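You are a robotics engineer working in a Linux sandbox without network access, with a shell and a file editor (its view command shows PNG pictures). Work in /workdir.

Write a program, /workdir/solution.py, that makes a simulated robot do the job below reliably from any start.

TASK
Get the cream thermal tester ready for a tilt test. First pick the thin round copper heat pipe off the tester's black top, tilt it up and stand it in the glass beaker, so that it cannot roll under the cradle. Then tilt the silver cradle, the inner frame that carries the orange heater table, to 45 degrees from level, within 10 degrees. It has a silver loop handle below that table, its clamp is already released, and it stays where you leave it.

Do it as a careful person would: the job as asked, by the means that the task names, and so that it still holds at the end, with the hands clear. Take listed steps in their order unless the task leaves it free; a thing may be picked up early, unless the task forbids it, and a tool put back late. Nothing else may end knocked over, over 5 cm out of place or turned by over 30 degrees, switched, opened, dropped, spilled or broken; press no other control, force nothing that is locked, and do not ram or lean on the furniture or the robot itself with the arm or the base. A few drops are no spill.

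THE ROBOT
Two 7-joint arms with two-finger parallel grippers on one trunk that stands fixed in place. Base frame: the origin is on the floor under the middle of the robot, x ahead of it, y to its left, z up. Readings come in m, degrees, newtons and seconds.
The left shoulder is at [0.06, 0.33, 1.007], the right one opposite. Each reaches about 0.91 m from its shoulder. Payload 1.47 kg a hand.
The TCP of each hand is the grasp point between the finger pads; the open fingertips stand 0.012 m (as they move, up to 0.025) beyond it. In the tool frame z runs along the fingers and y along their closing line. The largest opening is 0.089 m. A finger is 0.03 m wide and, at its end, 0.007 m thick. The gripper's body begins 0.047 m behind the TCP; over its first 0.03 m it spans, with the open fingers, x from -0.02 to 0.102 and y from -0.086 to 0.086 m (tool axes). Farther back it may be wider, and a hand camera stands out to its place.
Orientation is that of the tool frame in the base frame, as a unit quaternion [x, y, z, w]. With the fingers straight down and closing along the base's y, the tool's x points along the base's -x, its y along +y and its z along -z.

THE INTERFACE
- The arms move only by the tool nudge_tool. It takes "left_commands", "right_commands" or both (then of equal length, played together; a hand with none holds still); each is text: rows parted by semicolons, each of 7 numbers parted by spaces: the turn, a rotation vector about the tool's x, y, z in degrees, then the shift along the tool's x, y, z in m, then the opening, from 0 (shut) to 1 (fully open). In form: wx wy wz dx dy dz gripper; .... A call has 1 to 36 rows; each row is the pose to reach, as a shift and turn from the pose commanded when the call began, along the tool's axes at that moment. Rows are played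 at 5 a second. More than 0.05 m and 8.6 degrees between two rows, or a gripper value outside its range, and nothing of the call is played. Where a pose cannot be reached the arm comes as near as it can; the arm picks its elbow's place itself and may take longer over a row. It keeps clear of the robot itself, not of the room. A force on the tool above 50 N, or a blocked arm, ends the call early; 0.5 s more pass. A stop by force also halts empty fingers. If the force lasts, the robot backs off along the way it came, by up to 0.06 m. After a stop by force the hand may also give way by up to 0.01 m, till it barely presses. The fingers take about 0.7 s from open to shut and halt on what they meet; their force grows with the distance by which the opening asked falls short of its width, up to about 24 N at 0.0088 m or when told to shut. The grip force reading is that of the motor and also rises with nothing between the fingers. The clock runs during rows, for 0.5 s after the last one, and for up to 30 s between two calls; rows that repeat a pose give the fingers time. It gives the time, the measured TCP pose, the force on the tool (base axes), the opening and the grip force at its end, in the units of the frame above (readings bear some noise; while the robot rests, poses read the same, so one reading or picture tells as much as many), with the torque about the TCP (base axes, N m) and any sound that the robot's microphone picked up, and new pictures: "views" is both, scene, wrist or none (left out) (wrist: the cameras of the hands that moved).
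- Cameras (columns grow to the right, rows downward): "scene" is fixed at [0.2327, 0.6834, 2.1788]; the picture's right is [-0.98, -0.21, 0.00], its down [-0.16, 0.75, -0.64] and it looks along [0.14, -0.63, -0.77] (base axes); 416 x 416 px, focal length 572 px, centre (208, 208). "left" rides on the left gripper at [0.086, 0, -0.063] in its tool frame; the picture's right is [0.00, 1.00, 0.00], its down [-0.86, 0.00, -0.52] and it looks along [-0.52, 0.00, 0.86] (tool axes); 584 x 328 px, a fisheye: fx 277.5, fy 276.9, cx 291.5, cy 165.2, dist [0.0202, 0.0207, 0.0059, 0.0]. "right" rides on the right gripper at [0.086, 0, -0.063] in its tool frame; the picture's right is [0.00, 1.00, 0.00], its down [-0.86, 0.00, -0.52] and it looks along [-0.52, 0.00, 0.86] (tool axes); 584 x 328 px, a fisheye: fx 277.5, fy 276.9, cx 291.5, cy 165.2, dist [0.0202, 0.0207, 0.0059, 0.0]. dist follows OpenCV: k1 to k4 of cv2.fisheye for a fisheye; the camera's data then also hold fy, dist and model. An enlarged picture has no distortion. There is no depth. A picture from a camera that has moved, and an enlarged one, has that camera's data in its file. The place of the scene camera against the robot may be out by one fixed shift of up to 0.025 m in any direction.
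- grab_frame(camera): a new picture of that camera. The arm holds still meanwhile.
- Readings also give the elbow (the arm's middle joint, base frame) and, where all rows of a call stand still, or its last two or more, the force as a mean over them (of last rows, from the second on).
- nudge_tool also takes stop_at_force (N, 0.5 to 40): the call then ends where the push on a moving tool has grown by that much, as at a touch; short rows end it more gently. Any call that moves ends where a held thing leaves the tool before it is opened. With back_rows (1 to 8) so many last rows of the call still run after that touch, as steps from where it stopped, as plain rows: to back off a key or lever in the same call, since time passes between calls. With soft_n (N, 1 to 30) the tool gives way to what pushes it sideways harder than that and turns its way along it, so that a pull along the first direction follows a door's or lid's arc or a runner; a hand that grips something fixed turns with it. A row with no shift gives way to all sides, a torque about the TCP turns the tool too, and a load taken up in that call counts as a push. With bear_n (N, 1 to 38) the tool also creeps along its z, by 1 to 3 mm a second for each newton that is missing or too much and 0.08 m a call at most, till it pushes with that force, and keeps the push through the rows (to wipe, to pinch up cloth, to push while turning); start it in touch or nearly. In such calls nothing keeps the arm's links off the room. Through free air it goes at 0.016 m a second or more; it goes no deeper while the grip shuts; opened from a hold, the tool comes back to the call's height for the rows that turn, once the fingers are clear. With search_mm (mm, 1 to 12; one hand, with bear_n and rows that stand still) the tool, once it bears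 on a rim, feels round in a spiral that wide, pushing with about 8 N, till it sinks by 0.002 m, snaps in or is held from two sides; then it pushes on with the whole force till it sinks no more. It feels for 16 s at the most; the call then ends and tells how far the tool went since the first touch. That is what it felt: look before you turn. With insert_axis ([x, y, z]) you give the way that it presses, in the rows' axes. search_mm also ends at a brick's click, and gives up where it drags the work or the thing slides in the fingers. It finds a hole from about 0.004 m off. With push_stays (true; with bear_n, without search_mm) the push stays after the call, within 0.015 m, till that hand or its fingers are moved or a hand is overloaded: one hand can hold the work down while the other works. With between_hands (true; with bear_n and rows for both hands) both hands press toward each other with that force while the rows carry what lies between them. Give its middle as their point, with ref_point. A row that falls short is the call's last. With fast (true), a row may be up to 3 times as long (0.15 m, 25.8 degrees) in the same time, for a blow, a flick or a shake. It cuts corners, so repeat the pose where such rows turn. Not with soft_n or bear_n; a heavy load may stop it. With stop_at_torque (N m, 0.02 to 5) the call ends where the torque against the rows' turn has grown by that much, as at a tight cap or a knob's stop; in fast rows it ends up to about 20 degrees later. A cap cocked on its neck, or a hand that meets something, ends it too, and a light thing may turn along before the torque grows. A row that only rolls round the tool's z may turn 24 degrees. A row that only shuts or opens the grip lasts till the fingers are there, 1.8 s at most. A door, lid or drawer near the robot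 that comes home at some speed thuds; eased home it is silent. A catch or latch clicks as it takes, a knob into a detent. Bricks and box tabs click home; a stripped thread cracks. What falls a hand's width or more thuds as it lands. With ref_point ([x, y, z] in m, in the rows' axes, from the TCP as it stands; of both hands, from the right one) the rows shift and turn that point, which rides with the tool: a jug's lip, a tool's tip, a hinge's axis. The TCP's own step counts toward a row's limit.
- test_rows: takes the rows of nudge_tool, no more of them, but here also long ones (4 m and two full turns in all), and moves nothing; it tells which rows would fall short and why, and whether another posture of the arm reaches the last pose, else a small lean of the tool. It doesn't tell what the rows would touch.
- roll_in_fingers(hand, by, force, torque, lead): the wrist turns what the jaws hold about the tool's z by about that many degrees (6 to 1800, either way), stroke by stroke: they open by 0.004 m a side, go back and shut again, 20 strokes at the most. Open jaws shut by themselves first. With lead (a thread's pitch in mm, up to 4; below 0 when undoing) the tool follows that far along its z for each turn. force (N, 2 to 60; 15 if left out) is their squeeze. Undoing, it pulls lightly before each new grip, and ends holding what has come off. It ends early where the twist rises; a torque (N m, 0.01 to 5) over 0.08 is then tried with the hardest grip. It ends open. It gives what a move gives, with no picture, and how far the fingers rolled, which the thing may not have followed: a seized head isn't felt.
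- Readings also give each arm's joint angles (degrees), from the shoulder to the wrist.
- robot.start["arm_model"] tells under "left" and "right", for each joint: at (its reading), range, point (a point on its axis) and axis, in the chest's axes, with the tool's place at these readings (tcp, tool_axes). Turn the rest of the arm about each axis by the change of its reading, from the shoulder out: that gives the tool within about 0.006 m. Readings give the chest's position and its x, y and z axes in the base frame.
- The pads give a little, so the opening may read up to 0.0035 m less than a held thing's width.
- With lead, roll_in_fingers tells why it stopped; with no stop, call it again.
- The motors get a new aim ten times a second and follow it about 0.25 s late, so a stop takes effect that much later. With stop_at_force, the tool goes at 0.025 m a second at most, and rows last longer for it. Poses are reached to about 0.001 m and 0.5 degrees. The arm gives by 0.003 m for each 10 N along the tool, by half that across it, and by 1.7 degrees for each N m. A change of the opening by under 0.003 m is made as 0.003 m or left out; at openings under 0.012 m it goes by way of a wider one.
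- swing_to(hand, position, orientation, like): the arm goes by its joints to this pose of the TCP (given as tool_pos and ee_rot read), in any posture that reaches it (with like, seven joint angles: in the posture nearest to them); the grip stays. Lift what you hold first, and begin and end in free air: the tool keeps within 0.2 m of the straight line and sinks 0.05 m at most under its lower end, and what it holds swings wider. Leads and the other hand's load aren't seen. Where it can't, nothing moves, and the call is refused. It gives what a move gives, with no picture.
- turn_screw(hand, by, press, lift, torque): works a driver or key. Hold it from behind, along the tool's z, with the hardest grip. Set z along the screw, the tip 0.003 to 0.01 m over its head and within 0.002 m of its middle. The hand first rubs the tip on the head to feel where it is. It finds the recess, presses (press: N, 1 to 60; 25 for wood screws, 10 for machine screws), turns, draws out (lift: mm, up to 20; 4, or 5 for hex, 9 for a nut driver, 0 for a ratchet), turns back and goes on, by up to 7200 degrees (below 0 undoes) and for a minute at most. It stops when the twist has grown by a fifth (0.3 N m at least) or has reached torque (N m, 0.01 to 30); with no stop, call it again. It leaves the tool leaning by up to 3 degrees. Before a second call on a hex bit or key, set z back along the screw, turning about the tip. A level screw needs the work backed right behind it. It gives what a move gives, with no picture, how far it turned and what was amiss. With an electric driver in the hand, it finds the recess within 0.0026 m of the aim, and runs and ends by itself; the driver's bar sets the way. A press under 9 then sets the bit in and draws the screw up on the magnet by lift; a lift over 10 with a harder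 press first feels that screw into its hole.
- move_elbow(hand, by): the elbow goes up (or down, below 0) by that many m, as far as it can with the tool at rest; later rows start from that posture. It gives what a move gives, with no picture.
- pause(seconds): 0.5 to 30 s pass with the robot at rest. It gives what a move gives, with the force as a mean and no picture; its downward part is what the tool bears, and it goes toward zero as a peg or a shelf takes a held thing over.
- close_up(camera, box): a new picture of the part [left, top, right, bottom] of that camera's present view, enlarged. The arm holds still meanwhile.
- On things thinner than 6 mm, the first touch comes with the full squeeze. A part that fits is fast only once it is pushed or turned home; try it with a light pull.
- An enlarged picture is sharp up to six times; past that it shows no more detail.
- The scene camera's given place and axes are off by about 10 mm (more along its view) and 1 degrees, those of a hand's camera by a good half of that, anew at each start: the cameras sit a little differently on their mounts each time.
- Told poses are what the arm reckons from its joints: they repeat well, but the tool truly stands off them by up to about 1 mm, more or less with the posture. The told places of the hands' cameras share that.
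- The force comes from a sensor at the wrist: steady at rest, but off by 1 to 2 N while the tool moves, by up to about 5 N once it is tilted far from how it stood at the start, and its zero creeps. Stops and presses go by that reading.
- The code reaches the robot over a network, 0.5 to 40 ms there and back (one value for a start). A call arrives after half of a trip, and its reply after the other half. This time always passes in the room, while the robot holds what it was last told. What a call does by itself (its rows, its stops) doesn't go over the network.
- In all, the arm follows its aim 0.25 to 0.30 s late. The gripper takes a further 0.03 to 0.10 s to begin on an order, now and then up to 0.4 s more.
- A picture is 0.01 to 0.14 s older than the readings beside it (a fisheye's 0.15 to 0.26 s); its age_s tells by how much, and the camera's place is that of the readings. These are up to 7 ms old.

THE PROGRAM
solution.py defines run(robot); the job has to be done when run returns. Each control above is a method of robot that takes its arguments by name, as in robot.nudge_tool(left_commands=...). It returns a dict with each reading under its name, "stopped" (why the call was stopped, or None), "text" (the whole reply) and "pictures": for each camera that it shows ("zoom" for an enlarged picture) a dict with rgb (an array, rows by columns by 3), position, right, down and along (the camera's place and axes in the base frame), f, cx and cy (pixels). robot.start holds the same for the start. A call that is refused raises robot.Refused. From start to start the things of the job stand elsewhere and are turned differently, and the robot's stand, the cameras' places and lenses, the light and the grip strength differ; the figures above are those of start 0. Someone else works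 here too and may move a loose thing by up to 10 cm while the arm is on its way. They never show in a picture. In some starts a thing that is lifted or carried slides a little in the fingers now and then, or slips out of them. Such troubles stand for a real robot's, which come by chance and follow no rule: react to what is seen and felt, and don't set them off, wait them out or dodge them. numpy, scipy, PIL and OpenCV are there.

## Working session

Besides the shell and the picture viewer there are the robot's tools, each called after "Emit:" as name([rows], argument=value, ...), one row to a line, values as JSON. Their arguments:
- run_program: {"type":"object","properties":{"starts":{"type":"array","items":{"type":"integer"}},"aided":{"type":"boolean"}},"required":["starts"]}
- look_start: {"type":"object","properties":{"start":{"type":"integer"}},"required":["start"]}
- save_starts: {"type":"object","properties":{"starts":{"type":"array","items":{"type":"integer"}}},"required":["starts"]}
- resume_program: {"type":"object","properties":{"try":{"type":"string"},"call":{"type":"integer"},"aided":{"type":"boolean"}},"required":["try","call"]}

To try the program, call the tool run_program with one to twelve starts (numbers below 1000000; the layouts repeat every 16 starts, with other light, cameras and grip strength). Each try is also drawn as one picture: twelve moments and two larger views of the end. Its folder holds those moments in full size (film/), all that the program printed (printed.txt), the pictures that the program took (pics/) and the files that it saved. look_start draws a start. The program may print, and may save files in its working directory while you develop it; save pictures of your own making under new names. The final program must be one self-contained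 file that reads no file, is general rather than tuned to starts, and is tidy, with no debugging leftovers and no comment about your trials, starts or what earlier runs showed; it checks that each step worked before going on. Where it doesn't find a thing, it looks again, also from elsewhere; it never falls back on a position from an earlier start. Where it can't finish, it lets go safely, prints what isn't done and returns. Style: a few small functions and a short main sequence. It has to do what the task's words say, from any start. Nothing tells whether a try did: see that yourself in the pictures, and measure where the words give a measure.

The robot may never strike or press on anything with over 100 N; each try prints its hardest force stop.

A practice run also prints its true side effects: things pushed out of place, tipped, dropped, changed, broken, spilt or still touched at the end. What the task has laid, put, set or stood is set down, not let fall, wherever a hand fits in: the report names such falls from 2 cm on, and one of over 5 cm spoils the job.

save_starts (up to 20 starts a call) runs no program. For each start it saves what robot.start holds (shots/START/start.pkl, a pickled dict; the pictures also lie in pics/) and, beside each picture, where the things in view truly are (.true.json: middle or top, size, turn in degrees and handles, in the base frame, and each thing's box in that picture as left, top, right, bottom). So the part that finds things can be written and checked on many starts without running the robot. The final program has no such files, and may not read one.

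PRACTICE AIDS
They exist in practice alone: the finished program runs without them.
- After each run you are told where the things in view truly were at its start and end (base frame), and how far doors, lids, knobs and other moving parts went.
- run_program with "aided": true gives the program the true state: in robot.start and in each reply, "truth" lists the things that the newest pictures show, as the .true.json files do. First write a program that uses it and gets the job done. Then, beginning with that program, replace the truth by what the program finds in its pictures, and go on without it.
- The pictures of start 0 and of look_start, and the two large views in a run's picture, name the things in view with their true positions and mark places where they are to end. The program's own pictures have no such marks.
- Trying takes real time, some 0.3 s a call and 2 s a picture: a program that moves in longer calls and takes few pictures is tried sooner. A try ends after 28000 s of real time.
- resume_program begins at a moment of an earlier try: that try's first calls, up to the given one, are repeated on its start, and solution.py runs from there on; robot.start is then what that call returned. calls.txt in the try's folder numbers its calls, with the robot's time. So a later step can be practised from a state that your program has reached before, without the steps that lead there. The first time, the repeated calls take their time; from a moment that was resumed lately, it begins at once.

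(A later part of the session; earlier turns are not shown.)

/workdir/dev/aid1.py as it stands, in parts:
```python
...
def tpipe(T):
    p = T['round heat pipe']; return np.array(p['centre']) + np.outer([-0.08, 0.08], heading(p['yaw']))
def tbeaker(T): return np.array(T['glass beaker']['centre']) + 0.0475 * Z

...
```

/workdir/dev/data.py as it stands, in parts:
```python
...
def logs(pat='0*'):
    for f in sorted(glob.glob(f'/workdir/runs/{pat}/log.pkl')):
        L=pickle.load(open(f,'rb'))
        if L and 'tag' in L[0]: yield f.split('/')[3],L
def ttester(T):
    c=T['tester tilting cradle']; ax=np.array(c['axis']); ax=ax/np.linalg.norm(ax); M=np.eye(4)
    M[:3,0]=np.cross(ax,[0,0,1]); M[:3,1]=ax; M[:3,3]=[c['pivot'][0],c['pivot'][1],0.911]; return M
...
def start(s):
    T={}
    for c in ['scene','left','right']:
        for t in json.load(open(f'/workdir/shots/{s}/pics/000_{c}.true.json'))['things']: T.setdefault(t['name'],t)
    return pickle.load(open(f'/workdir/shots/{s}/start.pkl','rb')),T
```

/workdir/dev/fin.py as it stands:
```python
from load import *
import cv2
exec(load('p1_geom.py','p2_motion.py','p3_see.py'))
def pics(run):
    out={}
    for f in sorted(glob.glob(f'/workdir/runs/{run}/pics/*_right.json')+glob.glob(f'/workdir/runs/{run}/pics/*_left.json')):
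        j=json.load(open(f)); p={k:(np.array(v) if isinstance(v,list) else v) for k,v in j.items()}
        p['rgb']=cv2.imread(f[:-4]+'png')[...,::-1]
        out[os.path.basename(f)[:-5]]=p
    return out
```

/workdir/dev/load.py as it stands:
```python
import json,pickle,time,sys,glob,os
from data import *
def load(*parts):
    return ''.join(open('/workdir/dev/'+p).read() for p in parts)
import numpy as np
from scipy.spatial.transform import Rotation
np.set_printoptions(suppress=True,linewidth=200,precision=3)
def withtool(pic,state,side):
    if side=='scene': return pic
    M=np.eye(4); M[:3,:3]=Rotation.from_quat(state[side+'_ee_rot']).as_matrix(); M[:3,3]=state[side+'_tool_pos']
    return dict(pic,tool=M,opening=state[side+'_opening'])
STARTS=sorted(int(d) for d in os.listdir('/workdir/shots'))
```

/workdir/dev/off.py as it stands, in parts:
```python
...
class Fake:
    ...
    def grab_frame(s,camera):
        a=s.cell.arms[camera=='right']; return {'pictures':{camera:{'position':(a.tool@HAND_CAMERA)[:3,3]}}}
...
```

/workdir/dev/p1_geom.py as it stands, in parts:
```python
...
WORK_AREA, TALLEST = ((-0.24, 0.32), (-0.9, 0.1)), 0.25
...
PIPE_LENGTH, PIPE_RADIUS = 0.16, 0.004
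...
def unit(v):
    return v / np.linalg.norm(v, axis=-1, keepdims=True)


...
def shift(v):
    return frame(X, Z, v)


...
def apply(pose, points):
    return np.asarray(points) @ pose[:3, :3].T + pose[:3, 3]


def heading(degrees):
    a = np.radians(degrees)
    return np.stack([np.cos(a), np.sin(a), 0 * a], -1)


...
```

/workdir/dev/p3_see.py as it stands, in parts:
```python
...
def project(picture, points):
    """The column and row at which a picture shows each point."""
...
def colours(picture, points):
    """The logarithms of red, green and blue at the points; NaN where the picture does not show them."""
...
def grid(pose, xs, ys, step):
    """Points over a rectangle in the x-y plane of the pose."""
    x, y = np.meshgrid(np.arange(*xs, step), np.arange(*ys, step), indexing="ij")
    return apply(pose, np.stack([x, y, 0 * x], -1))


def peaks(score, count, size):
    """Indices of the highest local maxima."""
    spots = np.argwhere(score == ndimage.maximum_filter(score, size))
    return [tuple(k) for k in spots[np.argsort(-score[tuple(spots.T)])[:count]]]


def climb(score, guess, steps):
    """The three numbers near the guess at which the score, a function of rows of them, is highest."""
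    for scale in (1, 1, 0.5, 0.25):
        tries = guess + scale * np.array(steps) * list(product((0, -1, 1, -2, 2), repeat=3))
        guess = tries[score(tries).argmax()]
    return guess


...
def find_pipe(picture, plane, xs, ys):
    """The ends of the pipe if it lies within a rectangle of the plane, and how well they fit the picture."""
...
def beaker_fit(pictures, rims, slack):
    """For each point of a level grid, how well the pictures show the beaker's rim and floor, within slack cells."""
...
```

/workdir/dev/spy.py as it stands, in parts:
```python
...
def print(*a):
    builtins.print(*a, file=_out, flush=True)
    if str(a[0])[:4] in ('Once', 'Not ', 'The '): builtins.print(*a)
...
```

```bash
cd /workdir/runs; for f in */trace.txt; do grep -H MOVED $f | grep -v "round heat pipe" | head -2 | cut -c1-170; done | head -40; echo; for f in */trace.txt; do grep -H MOVED $f | grep "round heat pipe" | head -1 | grep -v -E "carry_to|slide_clear|lower_into" | cut -c1-170; done | head -40; ls */trace.txt | wc -l; grep -l MOVED */trace.txt | wc -l
```

```text
009_start17/trace.txt:  MOVED carry swing_to glass beaker [0.494, -0.329, 0.959] -> [0.431, -0.323, 0.947] -103.0 -106.0 tcp [0.4619, -0.3618, 1.1895] 52.0
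009_start17/trace.txt:  MOVED carry grab_frame glass beaker [0.431, -0.323, 0.947] -> [0.424, -0.323, 0.94] -106.0 -104.0 tcp [0.4619, -0.3618, 1.1895] 52.0
009_start19/trace.txt:  MOVED carry swing_to glass beaker [0.569, -0.406, 0.957] -> [0.571, -0.423, 0.957] 17.0 19.0 tcp [0.5806, -0.4483, 1.1677] 43.2
009_start20/trace.txt:  MOVED insert nudge_tool glass beaker [0.557, -0.436, 0.957] -> [0.555, -0.443, 0.957] -118.0 -118.0 tcp [0.5577, -0.4341, 1.0506] 47.3
017_start58/trace.txt:  MOVED 33 let_go glass beaker [0.511, -0.402, 0.959] -> [0.504, -0.406, 0.959] -30.0 -36.0 0

009_start18/trace.txt:  MOVED pick nudge_tool round heat pipe [0.46, -0.631, 0.914] -> [0.489, -0.691, 0.914] 142.0 142.0 tcp [0.5051, -0.6623, 0.951] 38.5
009_start19/trace.txt:  MOVED pick nudge_tool round heat pipe [0.52, -0.072, 0.915] -> [0.58, -0.148, 0.914] -125.0 -119.0 tcp [0.4918, -0.113, 0.9489] 24.4
009_start22/trace.txt:  MOVED lift nudge_tool round heat pipe [0.567, -0.141, 0.937] -> [0.563, -0.136, 0.916] -46.0 -46.0 tcp [0.5568, -0.1316, 1.0561] 31.3
009_start23/trace.txt:  MOVED pick nudge_tool round heat pipe [0.453, -0.027, 0.916] -> [0.477, -0.085, 0.916] 72.0 71.0 tcp [0.4368, -0.0751, 0.9497] 25.2
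011_start32/trace.txt:  MOVED pick nudge_tool round heat pipe [0.547, -0.115, 0.915] -> [0.535, -0.056, 0.915] -129.0 -131.0 tcp [0.5154, -0.1534, 0.9477] 29.1
011_start35/trace.txt:  MOVED pick nudge_tool round heat pipe [0.52, -0.072, 0.915] -> [0.485, -0.117, 0.916] -125.0 -125.0 tcp [0.4913, -0.1139, 0.949] 26.3
011_start36/trace.txt:  MOVED pick nudge_tool round heat pipe [0.456, 0.05, 0.916] -> [0.455, 0.049, 0.921] -46.0 -48.0 tcp [0.4121, 0.097, 0.9446] 61.6
011_start43/trace.txt:  MOVED pick nudge_tool round heat pipe [0.519, 0.027, 0.916] -> [0.564, 0.071, 0.915] 87.0 85.0 tcp [0.5158, -0.0262, 0.9518] 27.2
013_start33/trace.txt:  MOVED  nudge_tool round heat pipe [0.627, -0.288, 0.914] -> [0.586, -0.335, 0.914] -98.0 -97.0 tcp [0.6172, -0.354, 0.9486] 24.1
013_start40/trace.txt:  MOVED  nudge_tool round heat pipe [0.373, -0.564, 0.914] -> [0.428, -0.596, 0.914] -36.0 -36.0 tcp [0.3218, -0.5264, 0.9482] 21.0
016_start48/trace.txt:  MOVED 25 grip_pipe round heat pipe [0.547, -0.115, 0.915] -> [0.553, -0.12, 0.915] -129.0 -129.0 1
017_start52/trace.txt:  MOVED 21 grip_pipe round heat pipe [0.473, 0.031, 0.916] -> [0.475, 0.085, 0.916] -48.0 -36.0 0
017_start55/trace.txt:  MOVED 24 grip_pipe round heat pipe [0.453, -0.027, 0.916] -> [0.447, -0.025, 0.916] 72.0 71.0 1
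017_start56/trace.txt:  MOVED 24 grip_pipe round heat pipe [0.373, -0.564, 0.914] -> [0.361, -0.643, 0.914] -36.0 -43.0 0
017_start57/trace.txt:  MOVED 26 grip_pipe round heat pipe [0.468, -0.111, 0.916] -> [0.472, -0.113, 0.916] -108.0 -108.0 0
017_start60/trace.txt:  MOVED 19 grip_pipe round heat pipe [0.471, -0.285, 0.916] -> [0.484, -0.207, 0.916] -148.0 -145.0 0
018_start37/trace.txt:  MOVED 29 grip_pipe round heat pipe [0.513, -0.331, 0.916] -> [0.513, -0.337, 0.916] -7.0 -6.0 1
018_start41/trace.txt:  MOVED 19 grip_pipe round heat pipe [0.468, -0.111, 0.916] -> [0.48, -0.033, 0.916] -108.0 -108.0 0
018_start58/trace.txt:  MOVED 22 grip_pipe round heat pipe [0.551, -0.067, 0.915] -> [0.486, -0.045, 0.916] 159.0 159.0 0
018_start69/trace.txt:  MOVED 25 grip_pipe round heat pipe [0.513, -0.331, 0.916] -> [0.512, -0.338, 0.916] -7.0 -8.0 1
019_start64/trace.txt:  MOVED 24 grip_pipe round heat pipe [0.547, -0.115, 0.915] -> [0.551, -0.118, 0.915] -129.0 -129.0 2
019_start67/trace.txt:  MOVED 20 grip_pipe round heat pipe [0.52, -0.072, 0.915] -> [0.578, -0.083, 0.914] -125.0 -128.0 0
019_start68/trace.txt:  MOVED 24 grip_pipe round heat pipe [0.473, 0.031, 0.916] -> [0.477, 0.035, 0.916] -48.0 -48.0 0
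019_start70/trace.txt:  MOVED 20 grip_pipe round heat pipe [0.592, -0.166, 0.915] -> [0.635, -0.114, 0.914] -45.0 -28.0 0
019_start72/trace.txt:  MOVED 27 grip_pipe round heat pipe [0.373, -0.564, 0.914] -> [0.376, -0.561, 0.914] -36.0 -37.0 1
019_start73/trace.txt:  MOVED 22 grip_pipe round heat pipe [0.468, -0.111, 0.916] -> [0.497, -0.172, 0.916] -108.0 -108.0 0
019_start76/trace.txt:  MOVED 24 grip_pipe round heat pipe [0.471, -0.285, 0.916] -> [0.474, -0.29, 0.916] -148.0 -148.0 1
025_start74/trace.txt:  MOVED 25 grip_pipe round heat pipe [0.551, -0.067, 0.915] -> [0.501, -0.149, 0.916] 159.0 -174.0 0
025_start75/trace.txt:  MOVED 25 grip_pipe round heat pipe [0.519, 0.027, 0.916] -> [0.514, 0.03, 0.916] 87.0 70.0 1
025_start83/trace.txt:  MOVED 31 grip_pipe round heat pipe [0.52, -0.072, 0.915] -> [0.524, -0.074, 0.915] -125.0 -125.0 3
025_start84/trace.txt:  MOVED 28 grip_pipe round heat pipe [0.473, 0.031, 0.916] -> [0.477, 0.035, 0.916] -48.0 -48.0 1
79
60
```

```bash
cd /workdir/dev; export OMP_NUM_THREADS=1; cat > g2.py <<'E'
from fin import *
s,T=start(129); B=tbeaker(T); P=pics('027_start129'); ims=[]
for n in ('017','022','027','058'):
    p=P[n+'_right']; im=np.ascontiguousarray(p['rgb'][...,::-1])
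    for c,col in ((B,(0,255,0)),(np.array([0.517,-0.336,B[2]]),(0,0,255))):
        for h in (0,0.095):
            u,v=project(p,c-h*Z+0.0355*heading(np.arange(0,360,8.)))
            for a,b in zip(u,v): cv2.circle(im,(int(a),int(b)),1,col,-1)
    ims.append(im)
cv2.imwrite('../v/m.png',np.vstack([np.hstack(ims[i:i+2]) for i in (0,2)]))
E
python3 g2.py
```

```text
(no output)
```

View /workdir/v/m.png

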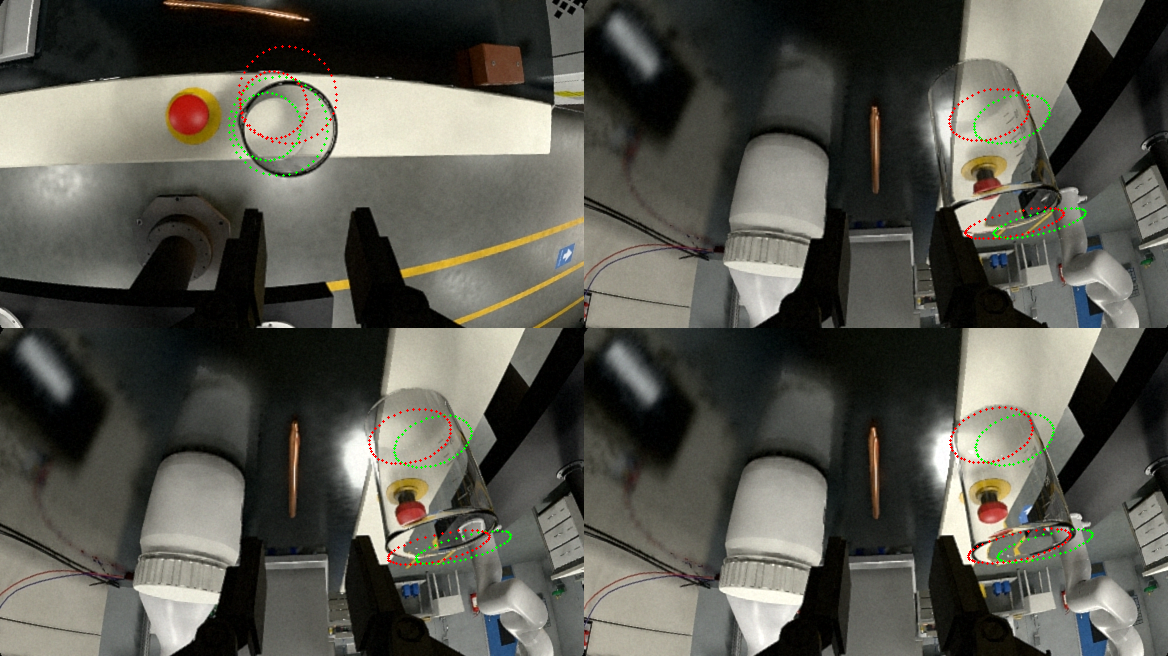

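```bash
cd /workdir; cat > solution.py <<'E'
def run(robot):
    s = robot.start
    print(s['clock'], s['right_tool_pos'], s['right_joint angles'], s['stopped'] if 'stopped' in s else '')
    for c in ('scene', 'right'):
        r = robot.grab_frame(camera=c)
        print([(t['name'], t['centre']) for t in r.get('truth', []) if 'beaker' in t['name']])
E
```

```text
(no output)
```

Emit:
resume_program(try="027_start129", call=15, aided=true)

```text
start 129: the program ran to its end; ended at 28 s after 2 calls; force stops 0; side effects: none; picture: runs/029_start129/film.png
truly, at the start (base frame, m): round heat pipe middle [0.627, -0.288, 0.914], turned -98.0 degrees; glass beaker middle [0.494, -0.329, 0.959], turned -103.0 degrees; tester tilting cradle middle [0.667, 0.171, 1.227], turned to -0.0 degrees (shut 0.0, open 90.0); thermal tester emergency stop middle [0.51, -0.245, 0.934], slid to 0.0 (shut 0.0, open 0.008); thermal tester start button middle [0.51, 0.3, 0.913], slid to -0.0 (shut 0.0, open 0.004); thermal tester stop button middle [0.51, 0.18, 0.913], slid to -0.0 (shut 0.0, open 0.004); tester cold plate ram middle [0.668, 0.161, 1.346], slid to 0.0 (shut 0.0, open 0.093); lid middle [0.715, -0.305, 1.016], turned -145.0 degrees
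truly, at the end (base frame, m): round heat pipe middle [0.627, -0.288, 0.914], turned -98.0 degrees; glass beaker middle [0.494, -0.329, 0.959], turned -103.0 degrees; tester tilting cradle middle [0.667, 0.171, 1.227], turned to -0.0 degrees (shut 0.0, open 90.0); thermal tester emergency stop middle [0.51, -0.245, 0.934], slid to 0.0 (shut 0.0, open 0.008); lid middle [0.715, -0.305, 1.016], turned -145.0 degrees; grease tub middle [0.715, -0.305, 0.966], turned -145.0 degrees; alcohol spray bottle trigger middle [0.777, -0.267, 1.115], turned to -0.0 degrees (shut 0.0, open 20.0); alcohol spray bottle middle [0.765, -0.235, 1.035], turned 110.0 degrees; insulating block middle [0.595, -0.65, 0.925], turned -82.0 degrees
truly, parts that move: tester tilting cradle turns from 0 (shut) to 90 (open) degrees: -0 at the start, -0 to -0 on the way, -0 at the end; thermal tester emergency stop slides from 0 (shut) to 8 (open) mm: 0 at the start, 0 to 0 on the way, 0 at the end; thermal tester start button slides from 0 (shut) to 4 (open) mm: -0 at the start, -0 to -0 on the way, -0 at the end; thermal tester stop button slides from 0 (shut) to 4 (open) mm: -0 at the start, -0 to -0 on the way, -0 at the end; tester cold plate ram slides from 0 (shut) to 93 (open) mm: 0 at the start, 0 to 0 on the way, 0 at the end; alcohol spray bottle trigger turns from 0 (shut) to 20 (open) degrees: -0 at the start, -0 to -0 on the way, -0 at the end
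27.6 [0.4916, -0.3389, 1.1012] [-6.3, -18.7, 3.0, 117.3, 4.3, 69.5, 28.1] None
[('glass beaker', [0.494, -0.329, 0.959])]
[('glass beaker', [0.494, -0.329, 0.959])]
```

Emit:
resume_program(try="027_start129", call=17, aided=true)

```text
start 129: the program ran to its end; ended at 30 s after 2 calls; force stops 0; side effects: none; picture: runs/030_start129/film.png
truly, at the start (base frame, m): round heat pipe middle [0.627, -0.288, 0.914], turned -98.0 degrees; glass beaker middle [0.494, -0.329, 0.959], turned -103.0 degrees; tester tilting cradle middle [0.667, 0.171, 1.227], turned to -0.0 degrees (shut 0.0, open 90.0); thermal tester emergency stop middle [0.51, -0.245, 0.934], slid to 0.0 (shut 0.0, open 0.008); thermal tester start button middle [0.51, 0.3, 0.913], slid to -0.0 (shut 0.0, open 0.004); thermal tester stop button middle [0.51, 0.18, 0.913], slid to -0.0 (shut 0.0, open 0.004); tester cold plate ram middle [0.668, 0.161, 1.346], slid to 0.0 (shut 0.0, open 0.093); lid middle [0.715, -0.305, 1.016], turned -145.0 degrees
truly, at the end (base frame, m): round heat pipe middle [0.627, -0.288, 0.914], turned -98.0 degrees; glass beaker middle [0.543, -0.37, 0.959], turned -105.0 degrees; tester tilting cradle middle [0.667, 0.171, 1.227], turned to -0.0 degrees (shut 0.0, open 90.0); lid middle [0.715, -0.305, 1.016], turned -145.0 degrees; grease tub middle [0.715, -0.305, 0.966], turned -145.0 degrees; thermal tester emergency stop middle [0.51, -0.245, 0.934], slid to 0.0 (shut 0.0, open 0.008); alcohol spray bottle trigger middle [0.777, -0.267, 1.115], turned to -0.0 degrees (shut 0.0, open 20.0); alcohol spray bottle middle [0.765, -0.235, 1.035], turned 110.0 degrees
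truly, parts that move: tester tilting cradle turns from 0 (shut) to 90 (open) degrees: -0 at the start, -0 to -0 on the way, -0 at the end; thermal tester emergency stop slides from 0 (shut) to 8 (open) mm: 0 at the start, 0 to 0 on the way, 0 at the end; thermal tester start button slides from 0 (shut) to 4 (open) mm: -0 at the start, -0 to -0 on the way, -0 at the end; thermal tester stop button slides from 0 (shut) to 4 (open) mm: -0 at the start, -0 to -0 on the way, -0 at the end; tester cold plate ram slides from 0 (shut) to 93 (open) mm: 0 at the start, 0 to 0 on the way, 0 at the end; alcohol spray bottle trigger turns from 0 (shut) to 20 (open) degrees: -0 at the start, -0 to -0 on the way, -0 at the end
30.0 [0.6041, -0.4177, 1.0441] [-16.6, 18.4, -6.0, 84.3, 31.0, 86.5, 70.8] None
[('glass beaker', [0.543, -0.37, 0.959])]
[('glass beaker', [0.543, -0.37, 0.959])]
```

```bash
cd /workdir; cp dev/old/final_v23.py solution.py; cat runs/027_start125/calls.txt | tr '\n' ';' | sed 's/nudge_tool/n/g; s/swing_to/S/g; s/grab_frame/PIC/g; s/ s / /g'; ls runs/027_start125/pics | grep png | tr '\n' ' '; cd dev; python3 -c "
import cv2,numpy as np,glob
n=sorted(glob.glob('../runs/027_start125/pics/*_right.png'))[4:16]
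ims=[cv2.putText(cv2.resize(cv2.imread(k),None,fx=.7,fy=.7),k[-13:-10],(5,20),0,.7,(0,255,255),2) for k in n]
cv2.imwrite('../v/m.png',np.vstack([np.hstack(ims[i:i+3]) for i in (0,3,6,9)]))"
```

```text
1 2.5 n;2 4.0 n;3 5.7 S;4 7.2 S;5 8.9 S;6 10.0 S;7 10.0 PIC;8 12.6 S;9 12.6 PIC;10 14.6 S;11 15.8 S;12 15.9 PIC;13 20.3 S;14 21.5 S;15 21.6 PIC;16 24.5 S;17 25.7 S;18 25.7 PIC;19 31.2 n;20 31.3 PIC;21 33.3 n;22 37.1 n;23 37.8 n;24 39.6 n;25 42.4 n;26 44.3 S;27 45.7 S;28 45.7 PIC;29 48.1 S;30 49.3 S;31 50.8 S;32 51.8 S;33 56.4 n;34 63.0 n;35 65.1 n;36 67.1 S;37 68.2 S;38 69.4 S;39 69.5 PIC;40 71.8 S;41 73.0 S;42 74.2 S;43 78.8 n;44 85.3 n;45 87.5 n;46 88.8 S;47 90.1 S;48 91.3 S;49 92.5 n;50 94.0 n;51 94.8 n;52 96.7 S;53 97.8 S;54 97.8 PIC;55 100.2 S;56 101.6 S;57 101.7 PIC;58 104.0 S;59 105.1 S;60 105.2 PIC;61 107.7 S;62 109.0 S;63 110.4 S;64 111.8 S;65 111.8 PIC;66 113.9 S;67 113.9 PIC;68 116.2 S;69 117.8 S;70 119.5 S;71 121.1 S;72 122.8 S;73 122.8 PIC;74 126.7 S;75 126.7 PIC;76 129.9 S;77 131.3 S;78 132.7 S;79 132.7 PIC;80 138.6 n;81 138.6 PIC;82 140.0 n;83 143.2 n;84 143.9 n;85 145.5 n;86 146.9 n;87 148.5 n;88 150.7 S;89 152.0 S;90 152.0 PIC;91 154.3 S;92 155.6 S;93 155.6 PIC;94 157.9 S;95 159.1 S;96 159.1 PIC;97 161.7 S;98 163.0 S;99 163.0 PIC;100 164.9 S;101 164.9 PIC;102 167.0 S;103 169.1 S;104 169.1 PIC;105 173.7 S;106 174.8 S;107 174.9 PIC;108 178.2 S;109 179.8 S;110 181.4 S;111 181.4 PIC;112 187.4 n;113 187.4 PIC;114 188.7 n;115 192.1 n;116 192.8 n;117 194.4 n;118 196.9 n;119 198.5 n;120 200.5 S;121 201.8 S;122 201.8 PIC;123 203.9 S;124 205.1 S;125 205.1 PIC;126 208.1 S;127 208.1 PIC;128 210.4 S;129 211.7 S;130 213.0 S;131 214.3 S;132 214.3 PIC;133 216.9 S;134 216.9 PIC;135 219.5 S;136 220.6 S;137 221.8 S;138 222.9 S;139 223.9 S;140 224.0 PIC;141 227.8 S;142 227.8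 PIC;143 230.9 S;144 232.2 S;145 232.2 PIC;146 237.8 n;147 237.8 PIC;148 239.0 n;149 242.5 n;150 243.2 n;151 245.2 n;152 248.0 n;153 249.9 S;154 251.1 S;155 251.1 PIC;156 253.3 S;157 254.6 S;158 259.1 n;159 263.4 n;160 265.0 n;161 266.7 n;162 269.0 S;163 269.0 PIC;164 271.7 S;165 271.7 PIC;166 274.2 S;167 276.2 S;168 277.6 S;169 278.9 S;170 280.2 S;171 281.4 S;172 282.8 S;173 286.2 n;174 287.7 n;175 289.4 n;176 291.0 n;177 292.6 n;178 294.5 n;179 296.1 n;180 298.0 n;181 299.6 n;182 301.4 n;183 303.0 n;000_left.png 000_right.png 000_scene.png 008_right.png 011_right.png 014_right.png 018_right.png 022_right.png 025_right.png 035_right.png 050_right.png 069_right.png 072_right.png 076_right.png 082_right.png 084_right.png 091_right.png 094_right.png 098_right.png 101_right.png 111_right.png 115_right.png 118_right.png 121_right.png 124_right.png 127_right.png 131_right.png 135_right.png 138_right.png 148_right.png 151_right.png 153_right.png 159_right.png 161_right.png 168_right.png 170_right.png 173_right.png 176_right.png 185_right.png 194_right.png 196_right.png 
```

View /workdir/v/m.png

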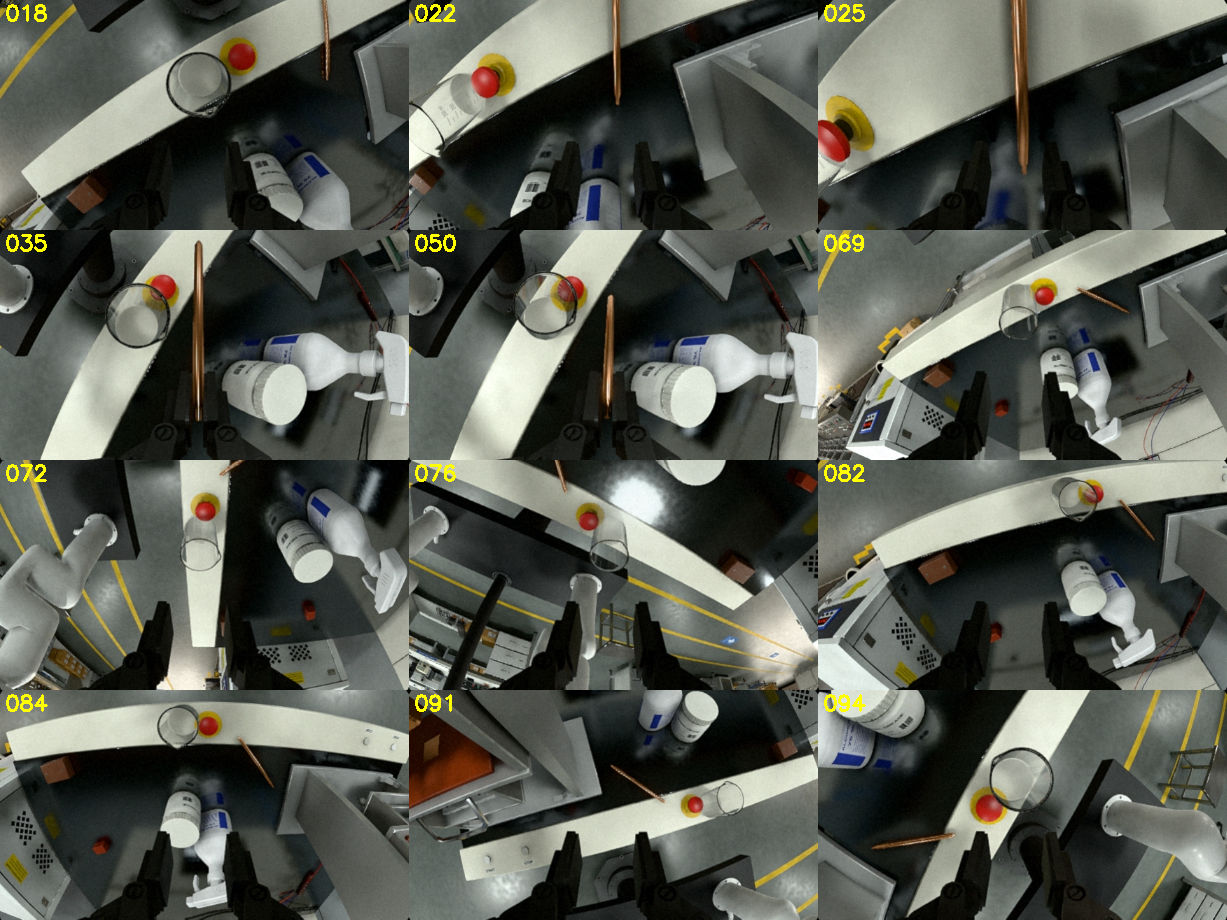

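View /workdir/runs/027_start125/film.png

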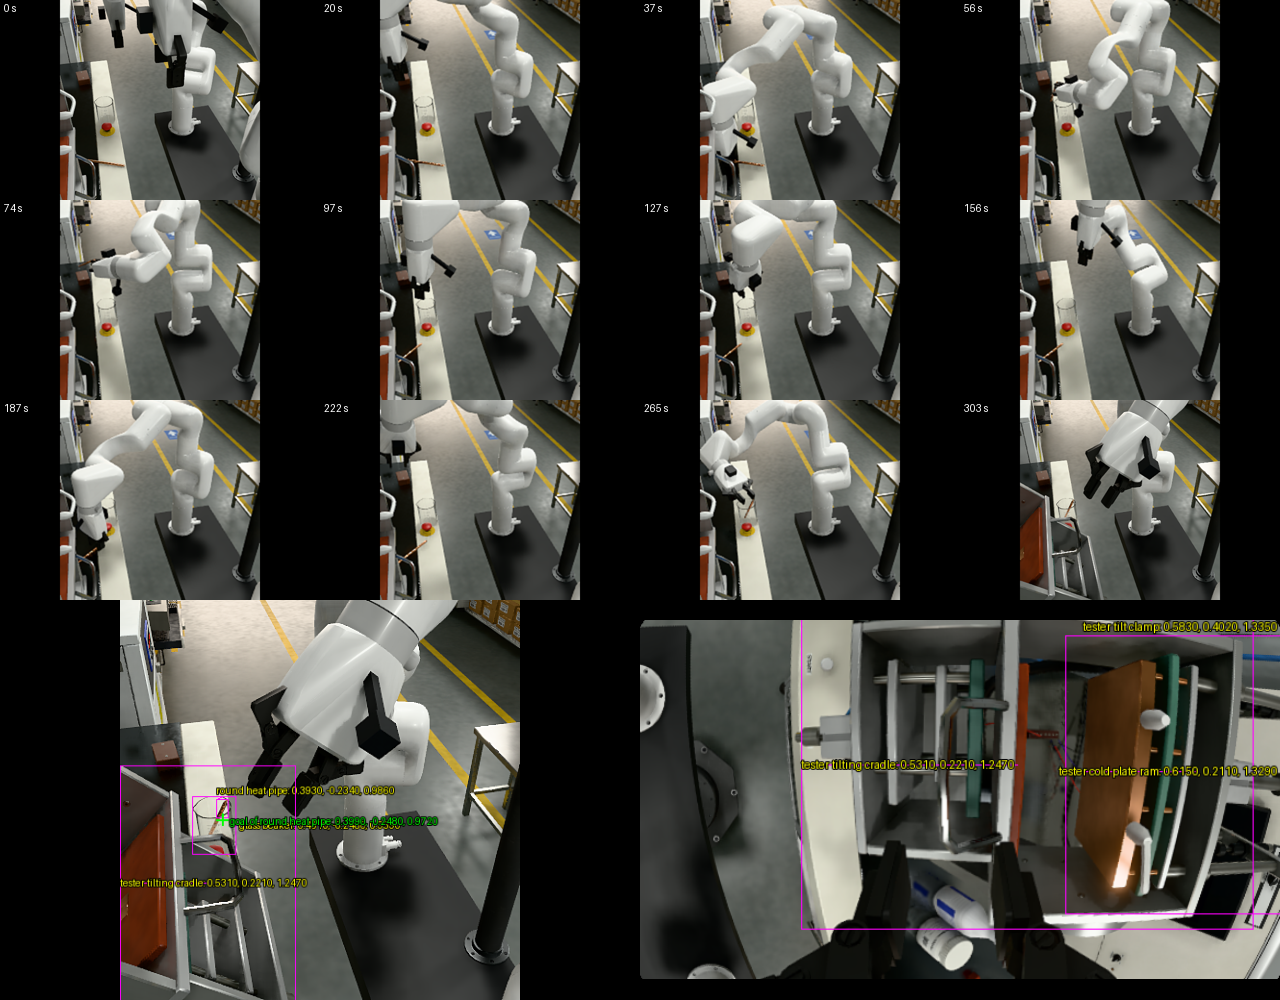

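```bash
cd /workdir/dev; export OMP_NUM_THREADS=1; cat > g3.py <<'E'
from fin import *
for run,L in list(logs('01[4-9]*'))+list(logs('02*')):
    out=[]
    for e in L:
        s=e['state']
        if e['tag']=='locate_beaker' and e['cam']=='right' and 0.004<s['right_opening']<0.016 and 'round heat pipe' in e['truth']:
            t=withtool(e['pic'],s,'right')['tool']; p=e['truth']['round heat pipe']
            c=apply(np.linalg.inv(t),p['centre']); 
            out.append('(%.0f %.0f) a%.0f o%.1f'%(1000*c[0],1000*c[2],np.degrees(np.arctan2(c[2]-0.021,abs(c[0]))),1000*s['right_opening']))
    if out: print(run[2:],*out)
E
python3 g3.py
```

```text
6_start48 (-50 22) a1 o7.5
6_start49 (-56 28) a7 o7.6
6_start50 (-57 26) a5 o7.6
6_start63 (-47 22) a2 o7.7
7_start51 (58 21) a0 o7.5 (-48 22) a1 o7.5
7_start52 (65 20) a-1 o7.6
7_start53 (58 23) a2 o7.4 (-47 21) a1 o7.4
7_start54 (-46 22) a1 o7.7
7_start55 (-46 22) a1 o7.5
7_start56 (-50 27) a7 o7.6
7_start57 (-52 22) a1 o7.6
7_start58 (46 20) a-2 o7.7
7_start61 (-52 21) a0 o7.6
7_start62 (-55 22) a1 o7.5
8_start37 (-49 22) a1 o7.6
8_start38 (-54 24) a4 o7.8 (-55 25) a4 o7.8
8_start51 (-49 21) a0 o7.5
8_start53 (-46 22) a1 o7.4
8_start58 (-52 21) a0 o7.7
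8_start59 (-52 21) a-0 o7.7
8_start60 (-53 25) a4 o7.5
8_start69 (-48 21) a0 o7.7
8_start75 (-48 21) a0 o7.6
9_start64 (-50 23) a2 o7.6
9_start65 (-56 24) a3 o7.6
9_start66 (-50 22) a1 o7.7
9_start67 (-56 21) a-0 o7.6
9_start68 (52 22) a1 o7.7
9_start70 (-47 22) a1 o7.5 (-48 22) a1 o7.5
9_start71 (-47 22) a1 o7.5
9_start72 (49 28) a8 o7.4
9_start73 (-52 24) a3 o7.7
9_start74 (-56 25) a4 o7.6
9_start76 (55 23) a2 o7.6 (55 24) a3 o7.6
9_start77 (-50 19) a-2 o7.6
1_start81 (-57 20) a-1 o7.7
1_start83 (-43 23) a3 o7.5
5_start72 (42 25) a6 o7.4
5_start74 (-51 23) a2 o7.6
5_start75 (48 22) a1 o7.6
5_start79 (-55 22) a1 o7.6
5_start81 (-53 22) a1 o7.7
5_start82 (48 21) a0 o7.5
5_start83 (-43 22) a1 o8.1
5_start84 (-54 21) a0 o7.6
```

```bash
cd /workdir/runs; grep -h "^bottom" 01[6-9]*/trace.txt 02*/trace.txt | awk '{printf "%.0f ", $2*1000}' | tr ' ' '\n' | sort -n | tr '\n' ' '; echo; grep -h "^grip" 01[6-9]*/trace.txt 02*/trace.txt | awk '{printf "%.1f ", $3*1000}' | tr ' ' '\n' | sort -n | tr '\n' ' '; cat ../dev/tip1.py
```

```text
-6 -5 -4 -2 -2 -2 -1 -1 -1 -1 -1 -1 -0 -0 0 0 0 1 1 2 2 2 3 3 3 3 4 4 4 4 5 5 5 5 6 6 7 7 8 8 8 10 11 13 
-4.3 -4.2 -4.2 -4.1 -4.1 -4.1 -4.0 -4.0 -3.9 -3.9 -3.8 -3.8 -3.7 -3.7 -3.7 -3.7 -3.6 -3.6 -3.5 -3.5 -3.1 -3.1 -3.1 -2.9 -2.8 -2.7 -2.7 -2.5 -2.4 -2.4 -2.4 -2.3 -2.3 -2.3 -2.3 -2.3 -2.2 -2.2 -2.2 -2.2 -2.2 -2.1 -2.1 -2.0 -2.0 -2.0 -2.0 -2.0 -2.0 -1.9 -1.9 -1.9 -1.9 -1.8 -1.8 -1.8 -1.8 -1.8 -1.7 -1.7 -1.7 -1.7 -1.7 -1.7 -1.6 -1.6 -1.6 -1.5 -1.5 -1.5 -1.4 -1.2 -1.1 -0.8 -0.7 from load import *
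import re
for name,L in logs('0[12][5-9]*'):
    if not L[0]['truth']: continue
    B=[e['truth']['glass beaker']['centre'] for e in L if 'glass beaker' in e['truth']]
    lines=open(f'/workdir/runs/{name}/trace.txt').read().splitlines()
    for i,l in enumerate(lines):
        if l.startswith('bottom'):
            mv=[m for m in lines[:i] if 'MOVED' in m and 'heat pipe' in m][-3:]
            bk=[m for m in lines[:i] if m.startswith('beaker')][-1]
            est=np.array(re.search(r'\[(.*?)\]',bk).group(1).split(),float)
            out=[]
            for m in mv:
                c=np.array(eval(re.search(r'-> (\[.*?\])',m).group(1))); yaw,tilt=map(float,m.split()[-2:])
                d=np.array([np.cos(np.radians(yaw)),np.sin(np.radians(yaw))]); 
                if d@(c[:2]-est[:2])<0: d=-d
                tip=c[:2]-0.08*np.cos(np.radians(tilt))*d; n=np.array([-d[1],d[0]])
                out.append('z%.3f tilt %2.0f tip %+3.0f %+3.0f'%(c[2],tilt,1000*(tip-B[-1][:2])@d,1000*(tip-B[-1][:2])@n))
            print(name[:3],name[9:],' | '.join(out[::2]),'est err %+3.0f %+3.0f'%(1000*(est[:2]-B[-1][:2])@d,1000*(est[:2]-B[-1][:2])@n),l[:14])
```

```bash
cd /workdir/dev; export OMP_NUM_THREADS=1; cat > g4.py <<'E'
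from fin import *
D=[]
for run,L in list(logs('01[4-9]*'))+list(logs('02*')):
    S=[e for e in L if e['tag']=='survey' and e['cam']=='right'][:3]
    if len(S)<3: continue
    P=[withtool(e['pic'],e['state'],'right') for e in S]
    C=[(withtool(e['pic'],e['state'],'right'),e['truth'],e['tag']) for e in L if e['tag'] in('correction','locate_beaker') and e['cam']=='right'] if L[0]['truth'] else []
    D.append((run,P,C,S[0]['truth']))
    if len(D)<6: print(run,apply(np.linalg.inv(P[0]['tool']),P[0]['position']),P[0]['opening'],P[0]['f'],P[0]['cx'],P[0]['cy'],P[0]['tool'][:3,:3].T@P[0]['along'])
print(len(D)); pickle.dump(D,open('cal.pkl','wb'))
ims=[]
for run,P,C,T in D[::9][:6]:
    p=P[0]; b=np.max([q['rgb'] for q in P],0); im=np.ascontiguousarray((255*(b[...,::-1]/255.)**0.6).astype(np.uint8)); im=cv2.resize(im,None,fx=2,fy=2)
    h=p['opening']/2
    for s in (1,-1):
        pts=np.array([(-.015,h,-.03),(-.015,h,.024),(.015,h,.024),(.015,h+.007,.024),(.015,h+.011,-.005)])*[1,s,1]
        u,v=project(p,apply(p['tool'],pts)); cv2.polylines(im,[np.int32(np.c_[u,v]*2+.5)],False,(0,255,255),1)
    ims.append(im[340:,290:880])
cv2.imwrite('../v/m.png',np.vstack([np.hstack(ims[i:i+2]) for i in (0,2,4)]))
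E
python3 g4.py
```

```text
016_start48 [ 0.086  0.    -0.063] 0.0357 277.5 291.5 165.2 [-0.517 -0.001  0.856]
016_start49 [ 0.086 -0.    -0.063] 0.0352 277.5 291.5 165.2 [-0.517 -0.     0.856]
016_start50 [ 0.085  0.    -0.063] 0.0352 277.5 291.5 165.2 [-0.517 -0.     0.856]
016_start63 [ 0.086 -0.    -0.062] 0.0356 277.5 291.5 165.2 [-0.516 -0.     0.857]
017_start51 [ 0.086 -0.001 -0.063] 0.036 277.5 291.5 165.2 [-0.516  0.     0.856]
48
```

View /workdir/v/m.png

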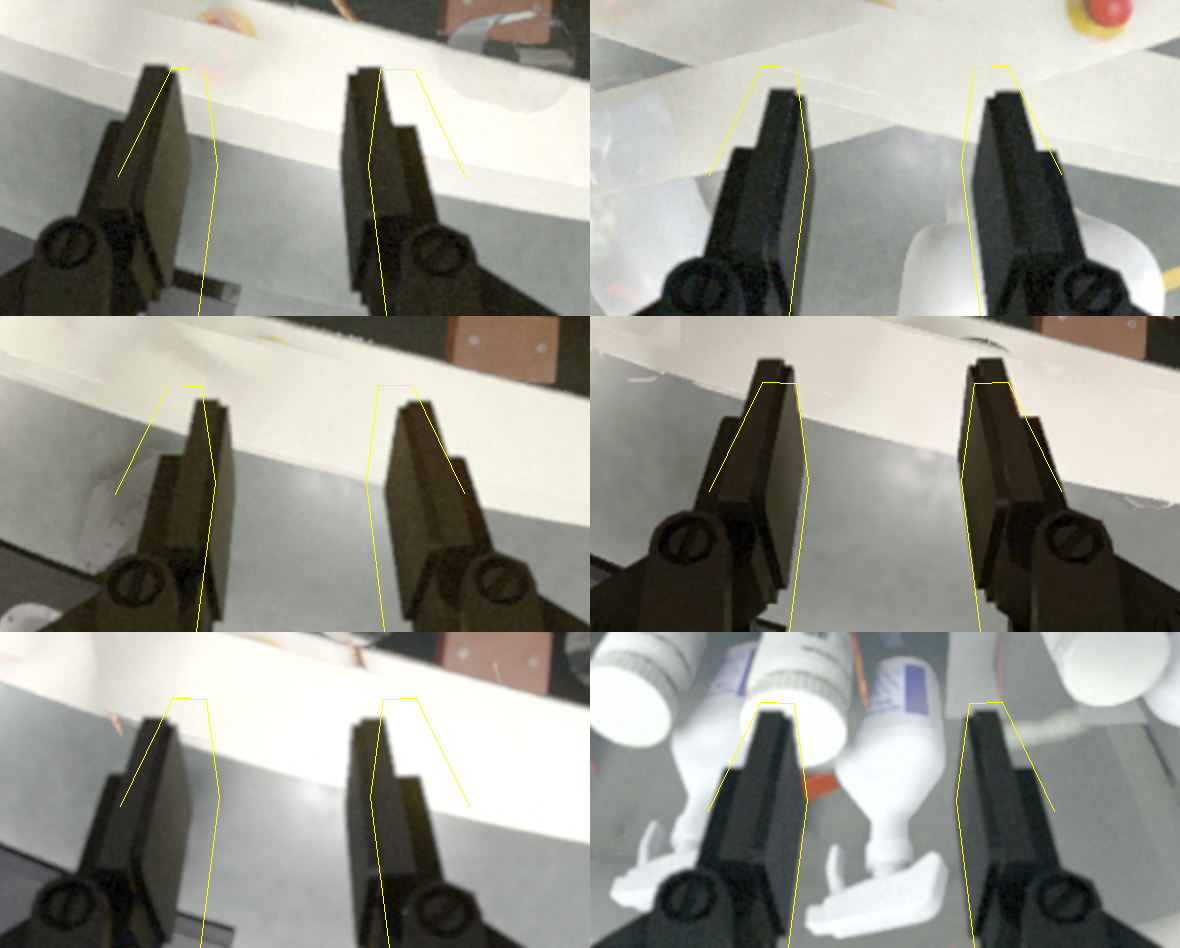

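```bash
cd /workdir/dev; export OMP_NUM_THREADS=1; cat > g5.py <<'E'
from fin import *
D=pickle.load(open('cal.pkl','rb'))
FINGER_OUTLINE = np.array([(-0.015, 0, 0), (-0.015, 0, 0.0225), (0.015, 0, 0.0225), (0.015, 0.007, 0.0225), (0.015, 0.007, 0.008)])
def camera_error(pictures):
    picture = dict(pictures[0], rgb=np.max([p["rgb"] for p in pictures], 0))
    tool, sides = picture.pop("tool"), np.array([1, -1])[:, None, None]
    corners = apply(tool, (FINGER_OUTLINE + picture["opening"] / 2 * Y) * (X + sides * Y + Z))
    points = np.linspace(corners[:, :-1], corners[:, 1:], 8)
    outward = sides * unit(np.cross(np.diff(corners, axis=1), points - picture["position"]))
    def fit(errors):
        seen = points - (errors @ tool[:3, :3].T)[:, None, None, None]
        steps = [colours(picture, seen + d * outward)[1] - colours(picture, seen - d * outward)[1] for d in (0.0006, 0.0015, 0.003)]
        return np.nan_to_num(np.clip(steps, -0.5, 0.5)).mean((0, 2, 3, 4))
    e=climb(fit, np.zeros(3), (0.003,)*3)
    return e,fit(e[None])[0]
if __name__=='__main__':
  R=[];E=[];ims=[]
  for run,P,C,T in D:
    t0=time.time(); e,f=camera_error(P); E.append(e); out=''
    if len(ims)<6 and len(E)%8==1:
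        p=dict(P[0]); p['position']=p['position']+p['tool'][:3,:3]@e; b=np.max([q['rgb'] for q in P],0); im=np.ascontiguousarray((255*(b[...,::-1]/255.)**0.6).astype(np.uint8)); im=cv2.resize(im,None,fx=2,fy=2)
        for s in (1,-1):
            u,v=project(p,apply(p['tool'],(FINGER_OUTLINE+p['opening']/2*Y)*[1,s,1])); cv2.polylines(im,[np.int32(np.c_[u,v]*2+.5)],False,(0,255,255),1)
        ims.append(im[340:,290:880])
    for p,Tr,tag in C:
        if tag=='correction' and 'round heat pipe' in Tr:
            tp=tpipe(Tr); r=[]
            for k in (0,1):
                q=dict(p,position=p['position']+k*p['tool'][:3,:3]@e)
                en,ff=find_pipe(q,ttester(T|Tr)@shift(PIPE_RADIUS*Z),*WORK_AREA) if 'tester tilting cradle' in T|Tr else (tp,0)
                en=min(en,en[::-1],key=lambda a:np.linalg.norm(a-tp)); j=np.linalg.norm(tp-p['tool'][:3,3],axis=1).argmin()
                d=en-tp; g=0.19 if j==0 else 0.81; r+=[*((d[0]*(1-g)+d[1]*g)@p['tool'][:3,:2])]
            R.append(r+[p['position'][2]-0.911,ff])
        if tag=='locate_beaker' and 'glass beaker' in Tr:
            B=tbeaker(Tr); r=[]
            for k in (0,1):
                q=dict(p,position=p['position']+k*p['tool'][:3,:3]@e)
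                rims=grid(shift(B),(-.07,.07),(-.07,.07),0.0015); f2=beaker_fit([q],rims,3); d=rims[peaks(f2,1,3)[0]]-B; r+=[d@p['down'],d@p['right']]
            R.append(r+[-1,f2.max()])
    print(run,(1000*e).round(1),'%.2f'%f,end=' | ')
  cv2.imwrite('../v/m.png',np.vstack([np.hstack(ims[i:i+2]) for i in (0,2,4)]))
  E=np.array(E)*1000; print('\n',E.mean(0),E.std(0)); R=np.array(R); R=R[(np.abs(R[:,:4]).max(1)<0.035)&(R[:,5]>0.3)]
  for name,m in (('low',(R[:,4]>0)&(R[:,4]<0.12)),('high',R[:,4]>0.12),('beaker',R[:,4]<0)):
    print(name,m.sum(),'mean',(1000*R[m,:4].mean(0)).round(1),'std',(1000*R[m,:4].std(0)).round(1),'max',(1000*np.abs(R[m,:4]).max(0)).round(1))
E
python3 g5.py
```

```text
016_start48 [ 0.8  6.8 -2.3] 0.47 | 016_start49 [ 8.2 -2.3 -4.5] 0.49 | 016_start50 [ 3.   3.  -1.5] 0.49 | 016_start63 [-0.8 -2.3  3.8] 0.49 | 017_start51 [-3.8  3.8  7.5] 0.43 | 017_start52 [ 3.  -8.3  3.8] 0.44 | 017_start53 [-2.3 -1.5  8.3] 0.49 | 017_start54 [0.  1.5 6. ] 0.49 | 017_start55 [-3.  -6.  10.5] 0.49 | 017_start56 [ 2.3 -1.5  3.8] 0.48 | 017_start57 [-3.8  3.  -0.8] 0.49 | 017_start58 [-3.8  0.  -0.8] 0.48 | 017_start59 [ 2.3  2.3 -9. ] 0.49 | 017_start60 [-6.8  3.8  6. ] 0.47 | 017_start61 [-8.3  2.3 12.8] 0.47 | 017_start62 [-7.5  1.5  3.8] 0.49 | 018_start37 [-3.   4.5  4.5] 0.46 | 018_start38 [-4.5  2.3  2.3] 0.49 | 018_start41 [ 4.5 -4.5 -1.5] 0.49 | 018_start51 [-3.8  3.8  8.2] 0.43 | 018_start53 [-0.8 -0.8  6.8] 0.49 | 018_start58 [-3.8  0.   0. ] 0.48 | 018_start59 [  3.    3.  -10.5] 0.49 | 018_start60 [-7.5  3.8  6.8] 0.47 | 018_start69 [  9.8   6.  -12. ] 0.49 | 018_start75 [ 4.5 -1.5 -2.3] 0.49 | 019_start64 [ 3.8  6.  -6.8] 0.48 | 019_start65 [-3.8  0.8 -3.8] 0.49 | 019_start66 [ 4.5 -1.5  1.5] 0.48 | 019_start67 [-3.  -3.8  9. ] 0.49 | 019_start68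 [-8.3  5.2  6.8] 0.49 | 019_start70 [ 9.  -0.8 -9. ] 0.49 | 019_start71 [0.8 1.5 3. ] 0.49 | 019_start72 [-5.2 -5.2  5.2] 0.49 | 019_start73 [-2.3  1.5  1.5] 0.48 | 019_start74 [  3.8   0.8 -12. ] 0.48 | 019_start76 [3.  6.8 2.3] 0.47 | 019_start77 [3.8 2.3 0.8] 0.45 | 021_start81 [-2.3  1.5 -1.5] 0.49 | 021_start83 [ 8.2  3.8 -7.5] 0.49 | 025_start72 [-5.2 -5.2  5.2] 0.48 | 025_start74 [  3.8   0.  -12.8] 0.48 | 025_start75 [ 3.8 -1.5 -0.8] 0.49 | 025_start79 [-3.   1.5 -3.8] 0.49 | 025_start81 [-2.3  1.5 -1.5] 0.49 | 025_start82 [ 2.3  0.8 -0.8] 0.47 | 025_start83 [ 8.3  3.8 -8.3] 0.48 | 025_start84 [-5.3  4.5 -3.8] 0.46 | 
 [-0.156  0.969  0.266] [4.79  3.389 6.265]
low 89 mean [ 1.4  0.1  1.8 -0.2] std [5.8 3.7 3.4 1.9] max [18.5  8.6 11.8 13. ]
high 103 mean [ 0.  -0.4  0.3 -0.3] std [4.4 3.7 2.1 1.6] max [11.5  9.1  7.1  4.6]
beaker 161 mean [-1.8 -1.7 -1.  -1.3] std [4.  4.8 2.  4.3] max [11.6 20.9 11.9 24.5]
```

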